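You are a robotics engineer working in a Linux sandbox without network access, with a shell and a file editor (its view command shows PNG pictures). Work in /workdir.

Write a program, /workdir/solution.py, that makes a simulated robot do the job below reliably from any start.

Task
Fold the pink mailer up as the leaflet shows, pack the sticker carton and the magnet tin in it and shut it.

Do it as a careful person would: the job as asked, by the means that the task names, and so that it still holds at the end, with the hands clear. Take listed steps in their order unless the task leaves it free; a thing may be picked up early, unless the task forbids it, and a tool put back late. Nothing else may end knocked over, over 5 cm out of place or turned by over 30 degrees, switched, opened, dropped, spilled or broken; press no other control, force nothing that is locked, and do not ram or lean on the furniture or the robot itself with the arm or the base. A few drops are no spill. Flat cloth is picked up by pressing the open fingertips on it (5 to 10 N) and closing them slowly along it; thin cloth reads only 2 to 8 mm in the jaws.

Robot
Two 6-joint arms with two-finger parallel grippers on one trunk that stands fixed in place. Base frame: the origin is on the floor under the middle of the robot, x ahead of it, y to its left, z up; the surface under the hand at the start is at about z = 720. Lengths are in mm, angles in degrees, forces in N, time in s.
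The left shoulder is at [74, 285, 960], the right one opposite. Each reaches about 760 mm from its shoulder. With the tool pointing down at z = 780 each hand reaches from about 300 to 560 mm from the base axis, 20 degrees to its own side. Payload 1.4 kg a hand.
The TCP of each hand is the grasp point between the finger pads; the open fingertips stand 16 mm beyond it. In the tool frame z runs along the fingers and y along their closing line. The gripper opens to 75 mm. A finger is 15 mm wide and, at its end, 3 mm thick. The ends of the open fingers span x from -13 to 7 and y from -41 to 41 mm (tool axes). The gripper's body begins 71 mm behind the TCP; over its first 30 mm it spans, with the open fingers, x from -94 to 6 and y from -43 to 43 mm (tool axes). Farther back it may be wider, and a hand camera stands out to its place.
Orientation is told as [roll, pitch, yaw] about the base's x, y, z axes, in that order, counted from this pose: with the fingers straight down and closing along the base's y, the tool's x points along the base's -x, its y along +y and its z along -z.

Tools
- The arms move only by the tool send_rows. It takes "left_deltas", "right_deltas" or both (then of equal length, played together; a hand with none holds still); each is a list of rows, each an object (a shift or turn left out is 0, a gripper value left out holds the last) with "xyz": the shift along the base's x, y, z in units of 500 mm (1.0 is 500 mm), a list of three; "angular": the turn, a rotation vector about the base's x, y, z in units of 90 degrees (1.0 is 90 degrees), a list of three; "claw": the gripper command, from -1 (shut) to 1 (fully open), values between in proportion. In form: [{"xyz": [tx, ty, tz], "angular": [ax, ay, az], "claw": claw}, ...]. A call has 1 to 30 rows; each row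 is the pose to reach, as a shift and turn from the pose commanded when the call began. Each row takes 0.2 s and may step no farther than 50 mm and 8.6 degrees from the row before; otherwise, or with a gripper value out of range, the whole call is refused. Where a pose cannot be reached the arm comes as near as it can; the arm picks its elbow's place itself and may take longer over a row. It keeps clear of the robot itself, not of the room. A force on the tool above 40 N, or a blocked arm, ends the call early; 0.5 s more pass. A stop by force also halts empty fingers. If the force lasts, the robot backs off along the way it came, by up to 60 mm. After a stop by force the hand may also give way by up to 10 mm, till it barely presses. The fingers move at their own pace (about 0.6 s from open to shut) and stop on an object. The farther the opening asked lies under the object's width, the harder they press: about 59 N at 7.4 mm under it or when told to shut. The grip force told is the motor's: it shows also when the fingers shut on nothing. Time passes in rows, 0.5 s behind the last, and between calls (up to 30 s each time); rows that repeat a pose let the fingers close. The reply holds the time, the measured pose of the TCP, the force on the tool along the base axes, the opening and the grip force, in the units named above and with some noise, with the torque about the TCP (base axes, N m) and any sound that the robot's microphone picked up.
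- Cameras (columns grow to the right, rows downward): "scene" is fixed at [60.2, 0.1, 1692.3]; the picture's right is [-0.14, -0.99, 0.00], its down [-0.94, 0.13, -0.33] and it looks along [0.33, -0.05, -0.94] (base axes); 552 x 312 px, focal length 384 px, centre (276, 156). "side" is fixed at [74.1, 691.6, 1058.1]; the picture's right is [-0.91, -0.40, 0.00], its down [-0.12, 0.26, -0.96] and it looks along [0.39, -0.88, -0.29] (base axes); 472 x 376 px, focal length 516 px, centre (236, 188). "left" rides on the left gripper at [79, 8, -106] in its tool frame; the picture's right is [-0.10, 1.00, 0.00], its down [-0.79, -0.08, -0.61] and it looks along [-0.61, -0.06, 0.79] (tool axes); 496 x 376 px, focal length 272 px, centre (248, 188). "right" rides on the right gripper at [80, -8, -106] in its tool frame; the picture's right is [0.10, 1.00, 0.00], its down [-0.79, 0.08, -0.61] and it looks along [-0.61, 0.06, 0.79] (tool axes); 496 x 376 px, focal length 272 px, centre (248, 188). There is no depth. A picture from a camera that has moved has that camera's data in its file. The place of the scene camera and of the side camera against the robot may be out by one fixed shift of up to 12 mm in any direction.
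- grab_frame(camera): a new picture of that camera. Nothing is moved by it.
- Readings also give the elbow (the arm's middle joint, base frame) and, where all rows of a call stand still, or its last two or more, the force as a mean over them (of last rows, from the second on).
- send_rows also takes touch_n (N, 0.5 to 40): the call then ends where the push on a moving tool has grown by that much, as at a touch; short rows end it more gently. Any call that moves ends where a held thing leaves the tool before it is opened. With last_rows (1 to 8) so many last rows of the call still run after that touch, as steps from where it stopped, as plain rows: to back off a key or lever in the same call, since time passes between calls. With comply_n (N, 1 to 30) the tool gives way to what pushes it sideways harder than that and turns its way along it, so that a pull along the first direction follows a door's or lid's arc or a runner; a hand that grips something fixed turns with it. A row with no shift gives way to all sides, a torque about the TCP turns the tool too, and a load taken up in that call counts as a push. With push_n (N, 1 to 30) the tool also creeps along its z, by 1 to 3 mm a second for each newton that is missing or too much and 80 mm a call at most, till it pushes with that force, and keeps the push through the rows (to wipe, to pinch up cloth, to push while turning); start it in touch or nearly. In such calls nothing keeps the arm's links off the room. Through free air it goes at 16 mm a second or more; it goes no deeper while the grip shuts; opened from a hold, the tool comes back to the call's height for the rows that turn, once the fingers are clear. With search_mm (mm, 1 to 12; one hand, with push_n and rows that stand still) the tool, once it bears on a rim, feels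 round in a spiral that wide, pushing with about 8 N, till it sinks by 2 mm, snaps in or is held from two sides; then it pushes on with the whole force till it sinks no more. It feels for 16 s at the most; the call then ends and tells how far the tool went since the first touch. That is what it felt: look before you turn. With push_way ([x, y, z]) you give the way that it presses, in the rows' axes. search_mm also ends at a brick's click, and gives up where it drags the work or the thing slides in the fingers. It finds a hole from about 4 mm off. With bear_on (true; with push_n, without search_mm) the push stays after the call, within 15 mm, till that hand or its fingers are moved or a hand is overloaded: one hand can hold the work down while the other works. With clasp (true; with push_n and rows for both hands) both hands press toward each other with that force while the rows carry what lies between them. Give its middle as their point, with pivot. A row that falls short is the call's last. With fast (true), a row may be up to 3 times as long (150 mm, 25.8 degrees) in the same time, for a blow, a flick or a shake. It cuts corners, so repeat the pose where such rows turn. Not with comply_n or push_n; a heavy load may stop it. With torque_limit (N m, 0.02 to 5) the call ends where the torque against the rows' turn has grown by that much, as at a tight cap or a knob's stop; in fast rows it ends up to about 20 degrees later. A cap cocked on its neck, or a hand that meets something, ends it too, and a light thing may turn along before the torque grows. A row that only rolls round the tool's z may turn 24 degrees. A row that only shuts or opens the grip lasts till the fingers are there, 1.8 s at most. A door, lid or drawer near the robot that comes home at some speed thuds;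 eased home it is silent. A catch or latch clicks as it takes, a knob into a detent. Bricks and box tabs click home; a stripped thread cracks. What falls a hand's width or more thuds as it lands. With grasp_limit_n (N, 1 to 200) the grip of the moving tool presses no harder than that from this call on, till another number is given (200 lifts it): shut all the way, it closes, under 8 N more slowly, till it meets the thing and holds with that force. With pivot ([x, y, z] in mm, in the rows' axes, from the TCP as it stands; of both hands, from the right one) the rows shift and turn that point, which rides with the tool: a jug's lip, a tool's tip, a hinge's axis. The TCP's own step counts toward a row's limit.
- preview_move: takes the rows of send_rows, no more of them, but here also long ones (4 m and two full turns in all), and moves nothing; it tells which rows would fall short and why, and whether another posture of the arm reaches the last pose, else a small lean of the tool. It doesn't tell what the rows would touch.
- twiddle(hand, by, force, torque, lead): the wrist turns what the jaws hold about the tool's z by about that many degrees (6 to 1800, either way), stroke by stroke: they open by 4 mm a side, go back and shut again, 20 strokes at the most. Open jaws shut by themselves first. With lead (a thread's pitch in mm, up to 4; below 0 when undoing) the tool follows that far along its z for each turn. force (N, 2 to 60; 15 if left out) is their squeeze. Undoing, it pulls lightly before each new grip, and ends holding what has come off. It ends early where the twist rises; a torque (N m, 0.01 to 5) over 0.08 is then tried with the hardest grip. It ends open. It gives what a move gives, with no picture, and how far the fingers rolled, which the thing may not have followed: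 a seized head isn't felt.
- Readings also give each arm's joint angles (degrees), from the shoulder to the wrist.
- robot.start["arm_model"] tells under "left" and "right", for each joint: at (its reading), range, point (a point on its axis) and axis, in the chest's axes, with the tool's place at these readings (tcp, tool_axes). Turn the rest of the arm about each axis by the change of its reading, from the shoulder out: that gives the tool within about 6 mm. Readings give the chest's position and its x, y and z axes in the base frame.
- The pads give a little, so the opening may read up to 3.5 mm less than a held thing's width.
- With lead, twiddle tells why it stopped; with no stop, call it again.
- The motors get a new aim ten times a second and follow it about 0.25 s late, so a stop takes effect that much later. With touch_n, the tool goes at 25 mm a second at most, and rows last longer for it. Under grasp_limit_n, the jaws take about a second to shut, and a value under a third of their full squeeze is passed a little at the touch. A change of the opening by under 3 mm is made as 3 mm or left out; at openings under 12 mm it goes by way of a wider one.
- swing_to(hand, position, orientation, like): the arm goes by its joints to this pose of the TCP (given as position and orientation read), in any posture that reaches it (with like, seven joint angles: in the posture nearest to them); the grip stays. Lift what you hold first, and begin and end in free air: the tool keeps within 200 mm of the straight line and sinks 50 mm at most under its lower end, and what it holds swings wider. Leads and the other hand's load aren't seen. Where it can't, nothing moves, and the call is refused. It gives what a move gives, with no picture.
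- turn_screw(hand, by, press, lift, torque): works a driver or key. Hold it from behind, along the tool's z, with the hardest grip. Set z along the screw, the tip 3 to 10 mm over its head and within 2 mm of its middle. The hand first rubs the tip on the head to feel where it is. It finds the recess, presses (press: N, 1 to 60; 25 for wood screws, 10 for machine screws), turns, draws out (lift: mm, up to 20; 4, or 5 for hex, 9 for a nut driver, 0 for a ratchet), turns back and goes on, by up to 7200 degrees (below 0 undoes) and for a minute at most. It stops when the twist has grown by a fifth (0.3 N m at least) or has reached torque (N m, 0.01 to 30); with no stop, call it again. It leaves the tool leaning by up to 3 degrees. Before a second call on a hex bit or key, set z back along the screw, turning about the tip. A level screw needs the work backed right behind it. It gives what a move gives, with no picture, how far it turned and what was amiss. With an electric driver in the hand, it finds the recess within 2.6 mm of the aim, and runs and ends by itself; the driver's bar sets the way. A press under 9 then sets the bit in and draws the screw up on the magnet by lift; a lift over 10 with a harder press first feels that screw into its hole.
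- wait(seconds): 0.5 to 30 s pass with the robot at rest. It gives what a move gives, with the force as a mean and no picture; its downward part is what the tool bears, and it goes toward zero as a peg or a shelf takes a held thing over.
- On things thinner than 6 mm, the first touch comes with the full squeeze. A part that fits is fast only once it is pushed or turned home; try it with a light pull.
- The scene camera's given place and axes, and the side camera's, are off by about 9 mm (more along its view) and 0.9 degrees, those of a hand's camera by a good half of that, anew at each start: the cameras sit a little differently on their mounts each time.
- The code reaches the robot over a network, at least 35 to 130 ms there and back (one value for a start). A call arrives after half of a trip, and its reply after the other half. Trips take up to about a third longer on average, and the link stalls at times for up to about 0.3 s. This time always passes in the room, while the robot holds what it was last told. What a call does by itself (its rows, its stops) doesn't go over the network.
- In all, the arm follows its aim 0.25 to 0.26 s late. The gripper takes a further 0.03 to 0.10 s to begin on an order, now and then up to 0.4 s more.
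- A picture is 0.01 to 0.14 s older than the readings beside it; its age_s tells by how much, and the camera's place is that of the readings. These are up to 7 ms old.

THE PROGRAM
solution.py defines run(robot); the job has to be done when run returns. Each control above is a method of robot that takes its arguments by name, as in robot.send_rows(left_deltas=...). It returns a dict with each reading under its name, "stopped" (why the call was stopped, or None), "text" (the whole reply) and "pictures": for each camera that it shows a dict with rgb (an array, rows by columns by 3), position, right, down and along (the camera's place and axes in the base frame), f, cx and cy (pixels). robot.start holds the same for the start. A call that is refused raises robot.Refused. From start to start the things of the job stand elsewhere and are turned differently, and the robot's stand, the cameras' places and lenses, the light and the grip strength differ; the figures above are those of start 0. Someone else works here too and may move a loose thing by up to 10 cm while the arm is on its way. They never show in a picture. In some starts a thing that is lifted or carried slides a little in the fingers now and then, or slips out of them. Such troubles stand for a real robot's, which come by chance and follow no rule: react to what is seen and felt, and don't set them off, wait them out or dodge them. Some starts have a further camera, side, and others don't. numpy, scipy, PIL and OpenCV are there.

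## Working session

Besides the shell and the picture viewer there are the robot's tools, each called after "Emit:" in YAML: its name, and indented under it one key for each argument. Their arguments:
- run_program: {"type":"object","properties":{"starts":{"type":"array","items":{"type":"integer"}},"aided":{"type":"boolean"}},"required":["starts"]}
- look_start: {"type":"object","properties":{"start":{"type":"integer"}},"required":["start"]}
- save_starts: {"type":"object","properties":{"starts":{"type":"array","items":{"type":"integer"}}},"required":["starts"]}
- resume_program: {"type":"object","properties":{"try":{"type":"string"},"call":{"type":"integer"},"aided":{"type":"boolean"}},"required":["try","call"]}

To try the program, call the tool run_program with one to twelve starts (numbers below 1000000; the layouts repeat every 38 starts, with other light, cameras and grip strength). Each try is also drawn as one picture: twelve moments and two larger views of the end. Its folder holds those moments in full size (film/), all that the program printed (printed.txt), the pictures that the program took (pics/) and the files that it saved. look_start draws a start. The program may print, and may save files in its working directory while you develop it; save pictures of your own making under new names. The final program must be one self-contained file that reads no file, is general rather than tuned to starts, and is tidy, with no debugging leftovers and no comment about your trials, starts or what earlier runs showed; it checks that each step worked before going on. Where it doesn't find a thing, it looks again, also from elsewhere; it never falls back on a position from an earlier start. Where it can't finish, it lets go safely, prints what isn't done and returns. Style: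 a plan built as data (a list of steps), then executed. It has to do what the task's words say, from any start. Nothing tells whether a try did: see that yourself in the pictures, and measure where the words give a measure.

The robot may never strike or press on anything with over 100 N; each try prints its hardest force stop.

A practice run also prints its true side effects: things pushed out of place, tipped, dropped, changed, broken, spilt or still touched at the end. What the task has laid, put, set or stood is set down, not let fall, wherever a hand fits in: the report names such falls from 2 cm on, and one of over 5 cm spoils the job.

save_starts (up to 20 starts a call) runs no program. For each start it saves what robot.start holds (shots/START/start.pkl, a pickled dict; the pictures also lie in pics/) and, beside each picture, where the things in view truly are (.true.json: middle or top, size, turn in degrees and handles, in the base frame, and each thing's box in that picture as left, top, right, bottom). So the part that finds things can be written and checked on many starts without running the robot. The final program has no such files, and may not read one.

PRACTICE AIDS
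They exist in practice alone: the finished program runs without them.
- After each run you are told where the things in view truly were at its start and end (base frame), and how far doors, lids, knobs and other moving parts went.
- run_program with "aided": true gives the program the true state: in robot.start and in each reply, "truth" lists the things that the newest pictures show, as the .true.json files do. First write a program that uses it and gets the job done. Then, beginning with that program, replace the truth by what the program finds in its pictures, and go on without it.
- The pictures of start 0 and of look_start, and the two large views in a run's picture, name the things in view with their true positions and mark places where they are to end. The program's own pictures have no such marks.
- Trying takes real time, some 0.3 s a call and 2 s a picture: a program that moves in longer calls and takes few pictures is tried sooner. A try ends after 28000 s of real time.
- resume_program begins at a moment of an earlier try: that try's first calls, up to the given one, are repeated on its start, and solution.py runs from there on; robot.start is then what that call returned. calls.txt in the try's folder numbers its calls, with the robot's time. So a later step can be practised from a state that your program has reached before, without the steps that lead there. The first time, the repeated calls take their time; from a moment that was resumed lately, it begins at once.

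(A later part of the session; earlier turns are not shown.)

```bash
cd /workdir; ls; wc -l src/*; cat v/d1.txt | head -50
```

```text
dev
pics
runs
shots
solution.py
src
src_ctx8a
src_ctx9a
src_old
start0
v
  147 src/10_geometry.py
  293 src/20_vision.py
   68 src/25_things.py
  269 src/30_arms.py
  111 src/40_calibrate.py
  149 src/50_job.py
  123 src/60_hand.py
   96 src/62_moving.py
  224 src/64_box.py
  123 src/66_lid.py
  117 src/70_packing.py
   88 src/80_plan.py
 1808 total
Trying to pack the carton: the left hand cannot reach
Trying to pack the carton: the left hand cannot reach
Trying to pack the carton: the left hand cannot reach
Trying to pack the carton: the left hand cannot reach
  FAILED pack the carton
0 t=702 calls 439 x 408.0 408.0 
Trying to pack the carton: the left hand cannot reach
Trying to pack the carton: the left hand cannot reach
Trying to pack the carton: the left hand cannot reach
Trying to pack the carton: the left hand cannot reach
  FAILED pack the carton
1 t=717 calls 453 x 403.0 403.0 leaflet fold_ears/fold_ear/reach 10
Trying to pack the carton: the left hand cannot reach
Trying to pack the carton: the left hand cannot reach
Trying to pack the carton: the left hand cannot reach
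Trying to pack the carton: the left hand cannot reach
  FAILED pack the carton
2 t=724 calls 455 x 408.0 408.0 
Trying to pack the carton: the left hand cannot reach
Trying to pack the carton: the left hand cannot reach
Trying to pack the carton: the left hand cannot reach
Trying to pack the carton: the left hand cannot reach
  FAILED pack the carton
3 t=739 calls 469 x 408.0 408.0 
Trying to pack the carton: the left hand cannot reach
Trying to pack the carton: the left hand cannot reach
Trying to pack the carton: the left hand cannot reach
Trying to pack the carton: the left hand cannot reach
  FAILED pack the carton
4 t=739 calls 469 x 408.0 408.0 
Trying to pack the carton: the left hand cannot reach
Trying to pack the carton: the left hand cannot reach
Trying to pack the carton: the left hand cannot reach
Trying to pack the carton: the left hand cannot reach
  FAILED pack the carton
5 t=723 calls 455 x 408.0 408.0 
Trying to pack the carton: the left hand cannot reach
Trying to pack the carton: the left hand cannot reach
Trying to pack the carton: the left hand cannot reach
Trying to pack the carton: the left hand cannot reach
  FAILED pack the carton
6 t=740 calls 469 x 408.0 408.0 
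Trying to pack the carton: the left hand cannot reach
Trying to pack the carton: the left hand cannot reach
Trying to pack the carton: the left hand cannot reach
Trying to pack the carton: the left hand cannot reach
  FAILED pack the carton
7 t=721 calls 455 x 408.0 408.0 
Trying to pack the carton: the left hand cannot reach
Trying to pack the carton: the left hand cannot reach
```

```bash
cd /workdir; cat src/10_geometry* src/30_arms*
```

```text
import contextlib
import itertools
import re
from collections import namedtuple
from functools import partial

import cv2
import numpy as np
from scipy.optimize import least_squares
from scipy.spatial.distance import cdist
from scipy.spatial.transform import Rotation

# ---------------------------------------------------------------- frames

TABLE_Z = 720.0
UP = np.array([0.0, 0.0, 1.0])
TOOL_DOWN = np.diag([-1.0, 1.0, -1.0])
HANDS = ("left", "right")


def unit(v):
    v = np.asarray(v, float)
    return v / np.linalg.norm(v)


def capped(v, most):
    return v * min(1.0, most / (np.linalg.norm(v) + 1e-9))


def turn(axis, degrees):
    return cv2.Rodrigues(unit(axis) * np.radians(degrees))[0]


def frame(rotation=None, position=(0, 0, 0)):
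    result = np.eye(4)
    if rotation is not None:
        result[:3, :3] = rotation
    result[:3, 3] = position
    return result


def inverse(f):
    return frame(f[:3, :3].T, -f[:3, :3].T @ f[:3, 3])


def apply(f, points):
    return np.asarray(points, float) @ f[:3, :3].T + f[:3, 3]


def twist(x):
    """The frame given by a rotation vector in degrees and a shift."""
    return frame(cv2.Rodrigues(np.radians(np.asarray(x[:3], float)))[0], x[3:6])


def turn_about(point, axis, degrees):
    rotation = turn(axis, degrees)
    return frame(rotation, point - rotation @ np.asarray(point, float))


def on_table(x, y, yaw):
    return frame(turn(UP, yaw), (x, y, TABLE_Z))


def yaw_of(f):
    return np.degrees(np.arctan2(f[1, 0], f[0, 0]))


def wrap(degrees):
    return (degrees + 180.0) % 360.0 - 180.0


# ---------------------------------------------------------------- the mailer
# The mailer's frame lies on the table under the middle of its floor, with x
# along its long side and y toward the lid. Outlines are those of the flat blank.

CARD = 2.6
FLOOR_X, FLOOR_Y, WALL = 93.1, 56.5, 59.2
EAR_X, EAR_END = 89.9, 142.2
TOP_X, INNER_X, INNER_END = 152.3, 159.2, 217.0
LID_Y, TUCK_Y, TUCK_END = 115.7, 225.3, 278.0
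WING_X, WING_END = 82.0, 131.7
SLOT_X, SLOT_Y = (84.3, 88.7), (18.0, 42.0)


def mirrored(points, sx=1, sy=1):
    return [(sx * x, sy * y) for x, y in points]


def both_halves(points):
    return points + mirrored(points, sx=-1)[::-1]


def mailer_panels():
    """name: (parent, a point of the hinge, the way from the hinge into the panel, outline)."""
    notch = [(10 * np.sin(a), -LID_Y + 10 * np.cos(a)) for a in np.radians([90, 68, 45, 22, 1])]
    corner = [(58.5 + 19 * np.cos(a), TUCK_END - 19 + 19 * np.sin(a)) for a in np.radians([0, 22, 45, 68, 90])]
    panels = {
        "floor": (None, None, None, both_halves([(FLOOR_X, -FLOOR_Y), (FLOOR_X, FLOOR_Y)])),
        "front": ("floor", (0, -FLOOR_Y), (0, -1), both_halves([(EAR_X, -FLOOR_Y), (EAR_X, -LID_Y)] + notch)),
        "back": ("floor", (0, FLOOR_Y), (0, 1), both_halves([(EAR_X, FLOOR_Y), (EAR_X, LID_Y)])),
        "lid": ("back", (0, LID_Y), (0, 1), both_halves([(WING_X, LID_Y), (WING_X, TUCK_Y)])),
        "tuck": ("lid", (0, TUCK_Y), (0, 1), both_halves([(77.5, TUCK_Y)] + corner)),
    }
    ear = [(EAR_X, 59.8), (138.5, 60.6), (EAR_END, 64.5), (EAR_END, 97.8), (117.3, 111.8), (EAR_X, 113.8)]
    wing = [(WING_X, 117.8), (94, 120.7), (104, 127.2), (113.8, 136.6), (123.7, 151), (WING_END, 164),
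            (WING_END, 200.8), (WING_X, 218.3)]
    for s, side in ((-1, "left"), (1, "right")):
        def strip(x0, y0, x1, y1):
            return mirrored([(x0, -y0), (x1, -y1), (x1, y1), (x0, y0)], s)
        panels[side + " outer"] = ("floor", (s * FLOOR_X, 0), (s, 0), strip(FLOOR_X, 58, TOP_X, 58))
        panels[side + " top"] = (side + " outer", (s * TOP_X, 0), (s, 0), strip(TOP_X, 54.8, INNER_X, 54.6))
        panels[side + " inner"] = (side + " top", (s * INNER_X, 0), (s, 0), strip(INNER_X, 54.6, INNER_END, 51.8))
        panels[side + " front ear"] = ("front", (s * EAR_X, 0), (s, 0), mirrored(ear, s, -1))
        panels[side + " back ear"] = ("back", (s * EAR_X, 0), (s, 0), mirrored(ear, s))
        panels[side + " wing"] = ("lid", (s * WING_X, 0), (s, 0), mirrored(wing, s))
    return panels


PANELS = mailer_panels()
SLOTS = [mirrored([(SLOT_X[0], SLOT_Y[0]), (SLOT_X[1], SLOT_Y[0]), (SLOT_X[1], SLOT_Y[1]), (SLOT_X[0], SLOT_Y[1])],
                  sx, sy) for sx in (-1, 1) for sy in (-1, 1)]


NAMES = list(PANELS)
SIDE_PARTS = ("outer", "top", "inner", "front ear", "back ear")


class Mailer:
    """Where the mailer lies and how far each crease is folded, named by the panel beyond it."""

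    def __init__(self, place, angles=None):
        self.place = place
        self.angles = dict.fromkeys(NAMES[1:], 0.0) | (angles or {})

    def but(self, angles=None, place=None):
        return Mailer(self.place if place is None else place, self.angles | (angles or {}))

    def frames(self):
        """For each panel, the frame that takes it from the flat blank to where it is."""
        frames = {"floor": self.place}
        for name, angle in self.angles.items():
            parent, hinge, way, _ = PANELS[name]
            frames[name] = frames[parent] @ turn_about((*hinge, CARD / 2), (way[1], -way[0], 0), angle)
        return frames

    def outlines(self):
        return [apply(f, [(x, y, CARD / 2) for x, y in PANELS[name][3]]) for name, f in self.frames().items()]

# ---------------------------------------------------------------- the arms

JOINT_RANGE = np.array([[-148, 173], [-88, 118], [20, 175], [-88, 88], [2, 178], [-118, 118]], float)
JOINT_STIFFNESS = np.array([80, 80, 80, 10, 10, 10]) * 1000.0
JOINT_FRICTION = np.array([4, 5, 4, 1, 0.7, 0.5])
UPPER_ARM, FOREARM, FOREARM_RISE, WRIST = 264.0, 245.0, 60.0, 74.0
WRIST_TO_TCP = np.array([44.0, 0.0, 166.3])
TIP = np.array([0.5, 0.0, 16.0])
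FULL_WIDTH = 75.0


class Trouble(Exception):
    """A step that could not be done."""


def spin(axis, degrees):
    """A turn about one of the three coordinate axes."""
    c, s = np.cos(np.radians(degrees)), np.sin(np.radians(degrees))
    i, j = (axis + 1) % 3, (axis + 2) % 3
    rotation = np.eye(3)
    rotation[i, i], rotation[i, j], rotation[j, i], rotation[j, j] = c, -s, s, c
    return rotation


def arm_links(side, q):
    """The frames of turret, upper arm, forearm, wrist, hand and tool; side is 1 on the left and -1 on the right."""
    steps = (((60, 300 * side, 960), 2, -side * q[0]), ((20, 0, 0), 1, q[1]), ((0, 0, UPPER_ARM), 1, q[2]),
             ((-FOREARM_RISE, 0, FOREARM), 1, q[3]), ((0, 0, WRIST), 0, side * (90 - q[4])))
    links = [np.eye(4)]
    for shift, axis, angle in steps:
        links.append(links[-1] @ frame(spin(axis, angle), shift))
    roll = spin(2, -side * q[5])
    return links[1:] + [links[-1] @ frame(roll, roll @ WRIST_TO_TCP)]


def arm_joints(side, tool):
    """The joint angles that put the tool there, or None beyond the arm's length."""
    x, z = tool[:3, 0], tool[:3, 2]
    wrist = apply(tool, -WRIST_TO_TCP) - (60, 300 * side, 960)
    heading = np.arctan2(wrist[1], wrist[0])
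    out, across = np.array([np.cos(heading), np.sin(heading), 0]), np.array([-np.sin(heading), np.cos(heading), 0])
    pitch = np.arctan2(z @ out, z[2]) % (2 * np.pi)
    inward = np.cos(pitch) * out - np.sin(pitch) * UP
    roll = np.arctan2(np.cross(z, inward) @ x, inward @ x)
    r, h = wrist @ out - WRIST * np.sin(pitch) - 20, wrist[2] - WRIST * np.cos(pitch)
    a, b, d = UPPER_ARM, np.hypot(FOREARM, FOREARM_RISE), np.hypot(r, h)
    if not 60 < d < a + b:
        return None
    shoulder = np.arctan2(r, h) - np.arccos((a * a + d * d - b * b) / (2 * a * d))
    elbow = np.pi - np.arccos((a * a + b * b - d * d) / (2 * a * b)) + np.arctan2(FOREARM_RISE, FOREARM)
    return np.degrees([-side * heading, shoulder, elbow, pitch - shoulder - elbow,
                       np.pi / 2 + side * np.arcsin(np.clip(z @ across, -1, 1)), -side * roll])


HAND_BALLS = np.array([(-70, 18, -92, 27), (-70, -18, -92, 27), (-18, 18, -92, 27), (-18, -18, -92, 27), (-44, 0, -122, 44),
                       (-44, 0, -166, 50), (86, 0, -116, 28), (35, 0, -105, 16)], float)
FINGER_BALLS = np.array([(0, 2, 8, 8), (-8, 3, -10, 15), (-20, 8, -34, 20), (-12, 12, -58, 19), (-42, 12, -52, 19),
                        (-72, 12, -62, 19)], float)


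def arm_balls(side, q, width):
    """The arm as balls: middle and radius."""
    links = arm_links(side, q)
    hand = np.vstack([HAND_BALLS] + [(FINGER_BALLS + (0, width / 2, 0, 0)) * (1, s, 1, 1) for s in (-1, 1)])
    joints = [links[1][:3, 3], links[2][:3, 3], apply(links[2], (-60, 0, 50)), links[3][:3, 3], links[4][:3, 3]]
    limbs = [(*(a + (b - a) * k / n), radius) for a, b, radius, n in zip(joints, joints[1:], (50, 50, 40, 48), (7, 2, 6, 2))
             for k in range(n)]
    return np.vstack([np.column_stack([apply(links[-1], hand[:, :3]), hand[:, 3]]), limbs])


def tool_at(tip, pointing, camera_side):
    """The tool's frame with the middle of the fingertips at a point."""
    z = unit(pointing)
    x = unit(camera_side - z * np.dot(camera_side, z))
    rotation = np.column_stack([x, np.cross(z, x), z])
    return frame(rotation, tip - rotation @ TIP)


def shifted(f, shift):
    return frame(f[:3, :3], f[:3, 3] + shift)


def between(a, b, share):
    rotation = cv2.Rodrigues(cv2.Rodrigues(b[:3, :3] @ a[:3, :3].T)[0] * share)[0] @ a[:3, :3]
    return frame(rotation, a[:3, 3] + share * (b[:3, 3] - a[:3, 3]))


def apart(a, b):
    """The distance and the angle between two frames."""
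    cosine = (np.trace(b[:3, :3] @ a[:3, :3].T) - 1) / 2
    return np.linalg.norm(b[:3, 3] - a[:3, 3]), np.degrees(np.arccos(np.clip(cosine, -1, 1)))


def read_pose(reply, hand):
    rotation = Rotation.from_euler("xyz", reply[hand + "_orientation"], degrees=True).as_matrix()
    return frame(rotation @ TOOL_DOWN, reply[hand + "_position"])


class Arm:
    """One arm: what it reads, what it was told, and how the truth differs from both."""

    def __init__(self, name, start):
        self.name, self.side = name, 1 if name == "left" else -1
        self.offsets, self.shift = np.zeros(6), np.zeros(3)
        self.read(start)
        self.command, self.opening = self.reading, FULL_WIDTH
        self.mount = inverse(self.reading) @ Picture(start["pictures"][name]).camera

    def read(self, reply):
        self.reading = read_pose(reply, self.name)
        self.width, self.grip = reply[self.name + "_width"], reply[self.name + "_grip_force"]

    def at_joints(self, q):
        return shifted(arm_links(self.side, q + self.offsets)[-1], self.shift)

    def as_true(self, tool):
        q = arm_joints(self.side, tool)
        return tool if q is None else self.at_joints(q)

    def joints_for(self, pose):
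        q = arm_joints(self.side, shifted(pose, -self.shift))
        return None if q is None else q - self.offsets

    @property
    def pose(self):
        return self.as_true(self.reading)

    @property
    def aim(self):
        return self.as_true(self.command)

    @property
    def tip(self):
        return apply(self.pose, TIP)

    def balls(self, pose=None, width=None):
        q = self.joints_for(self.pose if pose is None else pose)
        return arm_balls(self.side, q + self.offsets, self.width if width is None else width) + (*self.shift, 0)

    def levers(self, q):
        tip = apply(self.at_joints(q), TIP)
        return np.array([apply(self.at_joints(q + 0.01 * step), TIP) - tip for step in np.eye(6)]) / np.radians(0.01)

    def pressing(self, pose, force):
        """The aim at which the soft arm, held at a pose, presses with a force at its fingertips."""
        q = self.joints_for(pose)
        if q is None:
            raise Trouble(f"the {self.name} hand cannot reach")
        return self.at_joints(q + np.degrees(self.levers(q) @ force / JOINT_STIFFNESS))

    def push(self):
        """The force with which the fingertips press, told by how far the joints lag."""
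        q = self.joints_for(self.pose)
        torques = np.radians(self.joints_for(self.aim) - q) * JOINT_STIFFNESS
        return np.linalg.lstsq(self.levers(q) / JOINT_FRICTION[:, None], torques / JOINT_FRICTION, rcond=None)[0]

    def margin(self, pose):
        """How many degrees the joints stay inside their ranges at a true pose."""
        q = self.joints_for(pose)
        return -90.0 if q is None else min((q - JOINT_RANGE[:, 0]).min(), (JOINT_RANGE[:, 1] - q).min())


class Rig:
    """Moves the hands along true poses and takes pictures with true camera places."""

    def __init__(self, robot):
        self.robot, self.reply = robot, robot.start
        self.arms = {name: Arm(name, robot.start) for name in HANDS}
        self.scene_fix, self.levels, self.clicks = np.eye(4), {}, 0

    def take(self, reply):
        self.reply = reply
        self.clicks += sum(line.count("click") for line in reply["text"].splitlines() if line.startswith("heard"))
        for arm in self.arms.values():
            arm.read(reply)
        return reply

    def move(self, paths, step=40.0, swing=8.0, hold=0, carrying=False, restore=True, **options):
        """Plays {hand: [pose or (pose, opening), ...]} together. Tells why it stopped early, or None."""
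        legs = max(len(path) for path in paths.values())
        now = {name: (self.arms[name].aim, self.arms[name].opening) for name in paths}
        rows = {name: [] for name in paths}
        for leg in range(legs):
            goals = {name: path[min(leg, len(path) - 1)] for name, path in paths.items()}
            goals = {name: goal if isinstance(goal, tuple) else (goal, now[name][1]) for name, goal in goals.items()}
            gaps = np.array([apart(now[name][0], goals[name][0]) for name in paths])
            count = max(1, int(np.ceil((gaps / (step, swing)).max() - 1e-3)))
            for name in paths:
                (a, open_a), (b, open_b) = now[name], goals[name]
                rows[name] += [(between(a, b, share), open_a + share * (open_b - open_a))
                               for share in np.arange(1, count + 1) / count]
            now = goals
        for name in paths:
            rows[name] += rows[name][-1:] * hold
            if min(self.arms[name].margin(pose) for pose, _ in rows[name]) < -3:
                raise Trouble(f"the {name} hand cannot reach")
        for first in range(0, len(rows[name]), 30):
            stopped = self.send({name: rows[name][first:first + 30] for name in paths}, options, restore)
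            if stopped and "left the tool" in stopped and not carrying:
                done = first + int(re.search(r"row (\d+)", stopped + " row 1")[1]) - 1
                return self.move({name: rows[name][done:] for name in paths}, step, swing, **options)
            if stopped:
                return stopped
        return None

    def travel(self, hand, poses, opening):
        """Takes a hand through some poses by its joints, and lets it come to rest."""
        arm = self.arms[hand]
        path, joints = [], [arm.joints_for(pose) for pose in [arm.aim] + poses]
        for a, b in zip(joints, joints[1:]):
            fine = [arm.at_joints(a + share * (b - a)) for share in np.linspace(0, 1, 9)]
            count = int(8 * max((np.array(apart(p, q)) / (45, 8)).max() for p, q in zip(fine, fine[1:]))) + 1
            path += [(arm.at_joints(a + (k + 1) / count * (b - a)), opening) for k in range(count)]
        return self.move({hand: path}, step=48, swing=8.4, hold=1)

    def send(self, rows, options, restore):
        deltas, ends = {}, {}
        for name, poses in rows.items():
            arm = self.arms[name]
            deltas[name + "_deltas"] = []
            for pose, opening in poses:
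                goal = arm_links(arm.side, arm.joints_for(pose))[-1]
                swing = Rotation.from_matrix(goal[:3, :3] @ arm.command[:3, :3].T).as_rotvec(degrees=True)
                deltas[name + "_deltas"].append({"xyz": ((goal[:3, 3] - arm.command[:3, 3]) / 500).tolist(),
                                                 "angular": (swing / 90).tolist(),
                                                 "claw": float(np.clip(2 * opening / FULL_WIDTH - 1, -1, 1))})
            ends[name] = (goal, opening)
        reply = self.take(self.robot.send_rows(**deltas, **options))
        resting = {name: [(arm.aim, arm.opening)] for name, arm in self.arms.items() if name not in rows}
        short = "out of reach" in reply["text"]
        for name, arm in self.arms.items():
            arm.command, arm.opening = ends.get(name, (arm.command, arm.opening))
            if reply["stopped"] or short:
                self.aim_anew(arm, reply)
        if resting and restore and (short or "left the tool" in (reply["stopped"] or "")):
            self.move(resting, step=12, restore=False)
        return reply["stopped"]

    def aim_anew(self, arm, reply):
        """After a call that ended early, tells an arm to stay where it reads, so that its command is known again."""
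        arm.command = read_pose(reply, arm.name)
        arm.opening = min(arm.opening, arm.width) if reply[arm.name + "_grip_force"] > 4 else arm.width
        with contextlib.suppress(self.robot.Refused):
            self.take(self.robot.swing_to(hand=arm.name, position=reply[arm.name + "_position"],
                                          orientation=reply[arm.name + "_orientation"],
                                          like=reply[arm.name + "_joint angles"]))

    def settle(self, goals, within=0.8, tries=3):
        """Trims the commands of hands in free air till they truly stand at their goals."""
        for _ in range(tries):
            errors = {name: goal[:3, 3] - self.arms[name].pose[:3, 3] for name, goal in goals.items()}
            errors = {name: error for name, error in errors.items() if np.linalg.norm(error) > within}
            if not errors:
                break
            self.move({name: [frame(goals[name][:3, :3], self.arms[name].aim[:3, 3] + error)]
                       for name, error in errors.items()})

    def look(self, name):
        picture = Picture(self.robot.grab_frame(camera=name)["pictures"][name], self.levels.get(name))
        if name in self.arms:
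            picture.camera = self.arms[name].pose @ self.arms[name].mount
            hide_gripper(picture, self.arms[name].pose, self.arms[name].width, 6)
        else:
            picture.camera, picture.slack = self.scene_fix @ picture.camera, (0.05, 1.0)
        for arm in self.arms.values():
            if arm.name != name:
                hide_balls(picture, arm.balls())
        return picture
```

```bash
cd /workdir; cat src/50_job* src/60_hand* src/62_moving*
```

```text
# ---------------------------------------------------------------- keeping track and keeping clear

BEAM_X, BEAM_TOP = 160.0, 875.0
WORK_X, HANDS_ROOM = 408.0, 180.0
CARD_GRID = np.array([(x, y, CARD / 2) for x in np.arange(-216, 217, 12.0) for y in np.arange(-114, 280, 12.0)])
CARD_PANEL = np.concatenate([panel_at(CARD_GRID[:, :2]).astype(int) - 1, RIM_PANEL[::3]])
CARD_GRID = np.vstack([CARD_GRID, RIM_POINT[::3] + CARD / 2 * UP])[CARD_PANEL >= 0]
CARD_PANEL = CARD_PANEL[CARD_PANEL >= 0]


def card_points(mailer):
    return placed(np.array(list(mailer.frames().values())), CARD_PANEL, CARD_GRID)


def balls_at(points, radius):
    return np.pad(points, ((0, 0), (0, 1)), constant_values=radius)


LEAFLET_GRID = np.array([turn((0, 1, 0), -LEAFLET_LEAN) @ (height, y, -15)
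                         for height in range(0, 301, 25) for y in np.linspace(-0.5, 0.5, 18) * LEAFLET_WIDTH])
THING_GRID = np.array([(x, y, THING_HEIGHT / 2) for x in (-28, 0, 28) for y in (-18, 0, 18)])


def gap(balls, others):
    return (cdist(balls[:, :3], others[:, :3]) - balls[:, 3:] - others[:, 3]).min()


def beam_gap(balls):
    hand = balls[:len(HAND_BALLS) + 2 * len(FINGER_BALLS)]
    return (np.hypot(np.maximum(hand[:, 0] - BEAM_X, 0), np.maximum(hand[:, 2] - BEAM_TOP, 0)) - hand[:, 3]).min()


def other(hand):
    return HANDS[1 - HANDS.index(hand)]


class Job:
    """The robot and what it knows of the things on the table."""

    def __init__(self, robot):
        self.rig = Rig(robot)
        self.arms = self.rig.arms
        self.mailer = self.leaflet = self.carried = None
        self.things, self.packed, self.locked = {}, set(), set()

    def obstacles(self):
        balls = [np.zeros((1, 4))] + [balls_at(apply(place, THING_GRID), 10) for place in self.things.values()]
        if self.mailer is not None:
            balls.append(balls_at(card_points(self.mailer), 3))
        if self.leaflet is not None:
            balls.append(balls_at(apply(self.leaflet, LEAFLET_GRID), 17))
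        return np.vstack(balls)

    def station(self, yaw, y=0.0, x=WORK_X):
        """Where the mailer is worked on at some turn: as far out as the arms like it and the leaflet allows."""
        place = on_table(x, y, yaw)
        outline = card_points(self.mailer.but(place=place))
        points = apply(inverse(self.leaflet), np.vstack([outline, place[:3, 3] + (HANDS_ROOM, 0, 0)]))
        points = points[np.abs(points[:, 1]) < LEAFLET_WIDTH / 2 + 40]
        excess = (points[:, 0] - points[:, 2] / np.tan(np.radians(LEAFLET_LEAN))).max(initial=-np.inf) + 14
        return shifted(place, (-max(0.0, excess) / self.leaflet[0, 0], 0, 0))

    def room(self, hand, pose, width, obstacles):
        balls = self.arms[hand].balls(pose, width)
        return min(gap(balls, obstacles), beam_gap(balls) + 10, (balls[:, 2] - balls[:, 3]).min() - TABLE_Z)

    def route(self, hand, goal, width):
        """The shortest of some ways by the joints to a pose that keeps clear of everything."""
        arm = self.arms[hand]
        obstacles = np.vstack([self.obstacles(), self.arms[other(hand)].balls()])
        start, width = arm.aim, max(width, arm.opening)
        needed = min(20, self.room(hand, start, width, obstacles) - 2, self.room(hand, goal, width, obstacles) - 2)

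        def ways_out(pose):
            shifts = [(0, 0, 70), (0, 0, 150), (-30, 0, 220), -80 * pose[:3, 2], (0, 110 * arm.side, 60), (-60, 60 * arm.side, 60)]
            return [[]] + [[via] for via in (shifted(pose, shift) for shift in shifts) if arm.margin(via) > 0]

        def length(poses):
            return sum(np.linalg.norm(b[:3, 3] - a[:3, 3]) + 20 for a, b in zip([start] + poses, poses))

        routes = [first + middle + last + [goal] for first in ways_out(start) for last in ways_out(goal)
                  for middle in ([], [shifted(PARKED[hand], (0, 0, 60))])]
        best = (-np.inf, None)
        for poses in sorted(routes, key=length):
            joints = [arm.joints_for(pose) for pose in [start] + poses]
            least = np.inf
            for q in (a + share * (b - a) for a, b in zip(joints, joints[1:]) for share in np.arange(1, 13) / 12):
                least = min(least, self.room(hand, arm.at_joints(q), width, obstacles))
                if least < best[0]:
                    break
            if least >= needed:
                return poses
            if least > best[0]:
                best = (least, poses)
        return best[1]

    def go(self, hand, pose, width=None):
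        """Takes a hand through free air to a pose."""
        arm = self.arms[hand]
        width = arm.opening if width is None else width
        if arm.margin(pose) < -3:
            raise Trouble(f"the {hand} hand cannot reach")
        for _ in range(2):
            if np.any(np.array(apart(arm.aim, pose)) > 0.5) or width != arm.opening:
                if self.rig.travel(hand, self.route(hand, pose, width), width):
                    break
            if apart(arm.pose, pose)[0] < 15:
                return
            self.rig.aim_anew(arm, self.rig.reply)
        raise Trouble(f"the {hand} hand met something on its way")

    def watch(self, hand, target=None):
        """Takes a hand to where its camera looks at the mailer from its own side."""
        arm = self.arms[hand]
        target = apply(self.mailer.place, (0, 15, 40)) if target is None else target
        obstacles = np.vstack([self.obstacles(), self.arms[other(hand)].balls()])
        for distance in range(340, 560, 25):
            for ahead in (0.15, 0.4, -0.1, 0.7):
                pose = tool_at(target, (ahead, -0.75 * arm.side, -1), np.array([-1.0, 0.3 * arm.side, 0]))
                eye = target - distance * pose[:3, :3] @ unit([-0.35, 0, 0.94])
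                pose = shifted(pose, eye - apply(pose, arm.mount[:3, 3]))
                if arm.margin(pose) > 5 and self.room(hand, pose, FULL_WIDTH, obstacles) > 45:
                    return self.go(hand, pose)
        return self.go(hand, PARKED[hand])

    def track(self, *ranges, hands=HANDS):
        """Looks at the mailer, and takes over its place and its angles, which may have changed within some ranges."""
        for hand in hands:
            self.watch(hand)
        pictures = [self.rig.look(name) for name in ("scene", *hands)]
        fixed = {f"{side} {part}" for side in self.locked for part in SIDE_PARTS}
        ranges = [group for group in ranges if fixed.isdisjoint(group)]
        fits = []
        for reach, turns in ((0, None), (40, np.arange(-15, 16, 3)), (140, np.arange(-60, 61, 4))):
            guess = search_mailer(pictures[0], self.mailer, reach, turns) if reach else self.mailer
            for group in ranges:
                guess = scan_creases(pictures, guess, group)
            loose = {name: 4.0 for name, angle in guess.angles.items() if angle and name not in fixed}
            loose |= {name: 6.0 for group in ranges for names in group for name in names.split(", ")}
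            fits.append(Fit(pictures, guess, loose=loose))
            if fits[-1].share() > 0.7:
                break
        fit = max(fits, key=Fit.share)
        self.mailer = fit.mailer
        return fit

    def assume(self, angles):
        self.mailer = self.mailer.but(angles)

# ---------------------------------------------------------------- strokes
# Strokes are told in the mailer's frame, mirrored so that x points to one chosen end of it. An attitude is how far
# the wrist leans toward that end and toward the front, and how far the camera is turned from the front to that end.

NO_FORCE, FULL_GRIP = np.zeros(3), 200
Key = namedtuple("Key", "tip attitude width force", defaults=(0.0, NO_FORCE))
END = {"left": -1, "right": 1}
OUT, BACK = np.array([1.0, 0.0, 0.0]), np.array([0.0, 1.0, 0.0])


def ray(way, angle, length=1.0, toward=UP):
    """A way turned toward another, square to it, by an angle."""
    return length * (np.cos(np.radians(angle)) * way + np.sin(np.radians(angle)) * toward)


def ramp(*points):
    return lambda angle: np.interp(angle, *zip(*points))


def ways_of(lean, pitch, roll):
    """The ways in which the fingers and the camera point."""
    return np.array([-np.tan(np.radians(lean)), np.tan(np.radians(pitch)), -1]), ray(-BACK, roll, 1, OUT)


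def across(way, lean):
    """The attitude in which the fingers close along a way and the wrist leans that way."""
    return lean * way[0], -lean * way[1], 90 * abs(way[1])


class Hand:
    """One hand at work on the mailer as it lies now."""

    def __init__(self, job, name, end=None):
        self.job, self.rig, self.name, self.arm = job, job.rig, name, job.arms[name]
        self.mirror = np.array([end or END[name], 1, 1])

    def pose(self, key, place=None):
        ways = key.attitude if len(key.attitude) == 2 else ways_of(*key.attitude)
        return (self.job.mailer.place if place is None else place) @ tool_at(*(self.mirror * np.array([key.tip, *ways])))

    @property
    def tip(self):
        return self.mirror * apply(inverse(self.job.mailer.place), self.arm.tip)

    @property
    def push(self):
        return self.mirror * (self.arm.push() @ self.job.mailer.place[:3, :3])

    def look(self, *ranges):
        return self.job.track(*ranges, hands=(self.name,))

    def stroke(self, keys, step=10.0, **options):
        axes = self.job.mailer.place[:3, :3] * self.mirror
        path = [(self.arm.pressing(self.pose(key), axes @ key.force), key.width) for key in keys]
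        if self.rig.move({self.name: path}, step=step, **options):
            raise Trouble(f"the {self.name} hand was stopped")

    def follow(self, keys, most=6.0):
        """Goes through some poses one by one, each time with the force that the last one took."""
        for key in keys:
            self.stroke([key._replace(force=key.force + capped(self.push, most))])

    def reach(self, key, back=45.0):
        """Comes to a pose in free air along the fingers."""
        pose = self.pose(key)
        self.job.go(self.name, shifted(pose, -back * pose[:3, 2]), key.width)
        self.stroke([key], 15)
        self.rig.settle({self.name: pose}, 1.5)

    def set_down(self, key):
        """Sets the fingertips down and keeps them pressed there."""
        free = key._replace(force=NO_FORCE)
        self.reach(free._replace(tip=key.tip + 10 * UP), 40)
        self.stroke([free._replace(tip=key.tip - 3 * UP), key], 6)

    def ease(self, force):
        """Keeps the fingertips where they are, pressing down with less force."""
        self.rig.move({self.name: [self.arm.pressing(self.arm.pose, -force * UP)]}, step=8)

    def withdraw(self, back=70.0, width=None):
        """Stops pressing and draws the fingers straight back."""
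        pose = self.arm.pose
        if width is not None:
            self.rig.move({self.name: [pose]}, step=15)
            self.grip(width, grasp_limit_n=FULL_GRIP)
        self.rig.move({self.name: [pose, shifted(pose, -back * pose[:3, 2])]}, step=15)

    def grip(self, width, **options):
        self.rig.move({self.name: [(self.arm.aim, width)]}, hold=2, **options)

    def sweep(self, crease, way, end, radius, lean, most=22.0):
        """Pushes a flap round its crease with the fingertips, leading them by the force it takes. Tells how far it got."""
        angle = -90.0
        for _ in range(30):
            offset = self.tip - crease
            angle, last = (np.degrees(np.arctan2(offset @ UP, offset @ way)) + 60) % 360 - 60, angle
            force = max(0.0, self.push @ ray(way, angle + 90))
            if angle > end - 2 or force > most:
                break
            lead, more = (14, 0.5) if angle > last + 7 else (7, 2.5)
            self.stroke([Key(crease + ray(way, a, radius(a)), across(way, lean(a)), 0, ray(way, a + 82, force + more))
                         for a in np.linspace(angle, min(angle + lead, end + 2), 3)[1:]], 8)
        return angle

    def rock(self, crease, way, length):
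        """Raises a flat flap a little: one finger stands beside its crease, the other takes its edge, and the hand rocks."""
        def key(angle, span, width=0.0, force=27.0):
            inner = crease + (length - min(span, 71)) * way
            return Key(inner + ray(way, angle, span / 2), across(way, -angle), width, -force * UP)

        self.set_down(key(-3, FULL_WIDTH, FULL_WIDTH))
        self.stroke([key(-3, 69)], hold=4, grasp_limit_n=16)
        for angle in (8, 16, 24, 31):
            self.stroke([key(angle, 67)], 6, swing=4)
        self.stroke([key(31, 68, FULL_WIDTH, 8)], hold=2, grasp_limit_n=FULL_GRIP)
        self.stroke([Key(key(31, 68).tip + 8 * way + rise * UP, across(way, lean), FULL_WIDTH)
                     for rise, lean in ((25, -25), (55, -5))], 30)

    def slip_under(self, crease, way, length, lean):
        """Slides the shut fingers along the table under the edge of a flap that is raised a little."""
        self.reach(Key(crease + (length + 16) * way + 10 * UP, across(way, lean)), 35)
        self.stroke([Key(crease + (length + out) * way + CARD / 2 * UP, across(way, lean)) for out in (11, -14)], 7)

# ---------------------------------------------------------------- moving the mailer

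def stands_at(job, goal, within=(15, 5)):
    return np.all(np.array(apart(job.mailer.place, goal)) < within)


def fingertip_pose(arm, tip):
    """A pose with the fingertips at a point, leaning no more than the arm's reach asks for."""
    out = unit([tip[0] - 60, tip[1] - 300 * arm.side, 0])
    poses = {lean: tool_at(tip, ray(-UP, lean, 1, out) - (0, 0.2 * arm.side, 0), np.array([-1, 0.5 * arm.side, 0]))
             for lean in range(0, 36, 5)}
    return poses[max(poses, key=lambda lean: min(arm.margin(poses[lean]), 18) - lean / 20)]


def drag_path(arm, places):
    """The poses of a hand whose fingertips ride on the blank, as far to the hand's side as it can follow."""
    surround = np.array([(0, 0), (16, 0), (-16, 0), (0, 16), (0, -16)])
    spots = [spot + CARD / 2 * UP for spot in CARD_GRID if panel_at(spot[:2] + surround).all()]

    def merit(spot):
        way = np.array([apply(place, spot) - apply(place, (0, 15, 0)) for place in places])
        return min(arm.side * way[:, 1].min(), 150) - 0.4 * abs(way[:, 0].mean()) + 2 * min(way[:, 0].min() + 90, 0)

    for spot in sorted(spots, key=merit, reverse=True):
        tips = [apply(place, spot) for place in places]
        first, last = fingertip_pose(arm, tips[0]), fingertip_pose(arm, tips[-1])
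        poses = [between(first, last, share) for share in np.linspace(0, 1, len(places))]
        poses = [shifted(pose, tip - apply(pose, TIP)) for pose, tip in zip(poses, tips)]
        if min(map(arm.margin, poses)) > 10:
            aims = [shifted(poses[0], 45 * UP)] + [arm.pressing(pose, 4 * unit(tips[-1] - tips[0]) - 7 * UP) for pose in poses]
            if all(arm.margin(aim) > 5 and beam_gap(arm.balls(aim)) > 8 for aim in aims):
                return poses
    raise Trouble(f"the {arm.name} hand cannot reach the blank")


def drag(job, goal):
    """Presses the fingertips of both hands on the flat blank and slides it to a place, clear of the leaflet."""
    rig, places = job.rig, [between(job.mailer.place, goal, share) for share in np.linspace(0, 1, 7)]
    places[1:] = [job.station(yaw_of(place), place[1, 3], place[0, 3]) for place in places[1:]]
    paths = {name: drag_path(arm, places) for name, arm in job.arms.items()}
    for name in HANDS:
        job.go(name, shifted(paths[name][0], 45 * UP), 0)
    rig.move({name: [shifted(path[0], 10 * UP)] for name, path in paths.items()})
    rig.settle({name: shifted(path[0], 10 * UP) for name, path in paths.items()}, 2, 1)
    rig.move({name: [job.arms[name].pressing(path[0], -7 * UP)] for name, path in paths.items()}, step=7)
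    for stage in (1, 2, 3, 4, 5, 6, 6):
        rig.move({name: [arm.pressing(paths[name][stage], capped(arm.push() * (1, 1, 0), 4) - 7 * UP)]
                  for name, arm in job.arms.items()}, step=12)
    rig.move({name: [arm.pose, shifted(arm.pose, 45 * UP)] for name, arm in job.arms.items()})
    job.mailer = job.mailer.but(place=places[-1])


def slide_blank(job, goal):
    """Drags the flat blank to a place, stroke by stroke."""
    for _ in range(8):
        if stands_at(job, goal):
            return
        share = 1 / np.ceil((np.array(apart(job.mailer.place, goal)) / (150, 48)).max())
        drag(job, between(job.mailer.place, goal, share))
        job.track()
    raise Trouble("the blank does not follow the fingers")


def take_front(job, hand, goal, lean):
    """Takes the raised front wall and sets the mailer to a place with it. Tells how the hand then holds it."""
    mailer, front = job.mailer, job.mailer.angles["front"]
    key = Key(40 * OUT - FLOOR_Y * BACK + ray(-BACK, front, 39), (lean, 87 - front, 90), 0.5)
    hand.reach(key._replace(width=36), 55)
    hand.grip(0.5)
    job.rig.move({hand.name: [shifted(hand.pose(key, between(mailer.place, goal, share)), UP)
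                              for share in np.linspace(0, 1, 9)[1:]]}, step=15, swing=6)
    job.mailer = mailer.but(place=goal)
    job.rig.settle({hand.name: hand.pose(key)}, 1.5)
    return key


def hold_front(job, holder, goal):
    holder.stroke([take_front(job, holder, goal, 42)._replace(force=-15 * UP)], 6)


def bring(job, goal, within=(15, 5)):
    """Brings the mailer to a place: by its front wall once that stands."""
    if job.mailer.angles["front"] < 60:
        return slide_blank(job, goal)
    for _ in range(3):
        if stands_at(job, goal, within):
            return
        name = "left" if job.mailer.place[0, 0] + goal[0, 0] > -0.7 else "right"
        hand = Hand(job, name)
        job.go(other(name), PARKED[other(name)])
        take_front(job, hand, goal, 12)
        hand.withdraw(60, 36)
        job.track()
    if not stands_at(job, goal, 2 * np.array(within)):
        raise Trouble("the mailer does not follow the hand")
```

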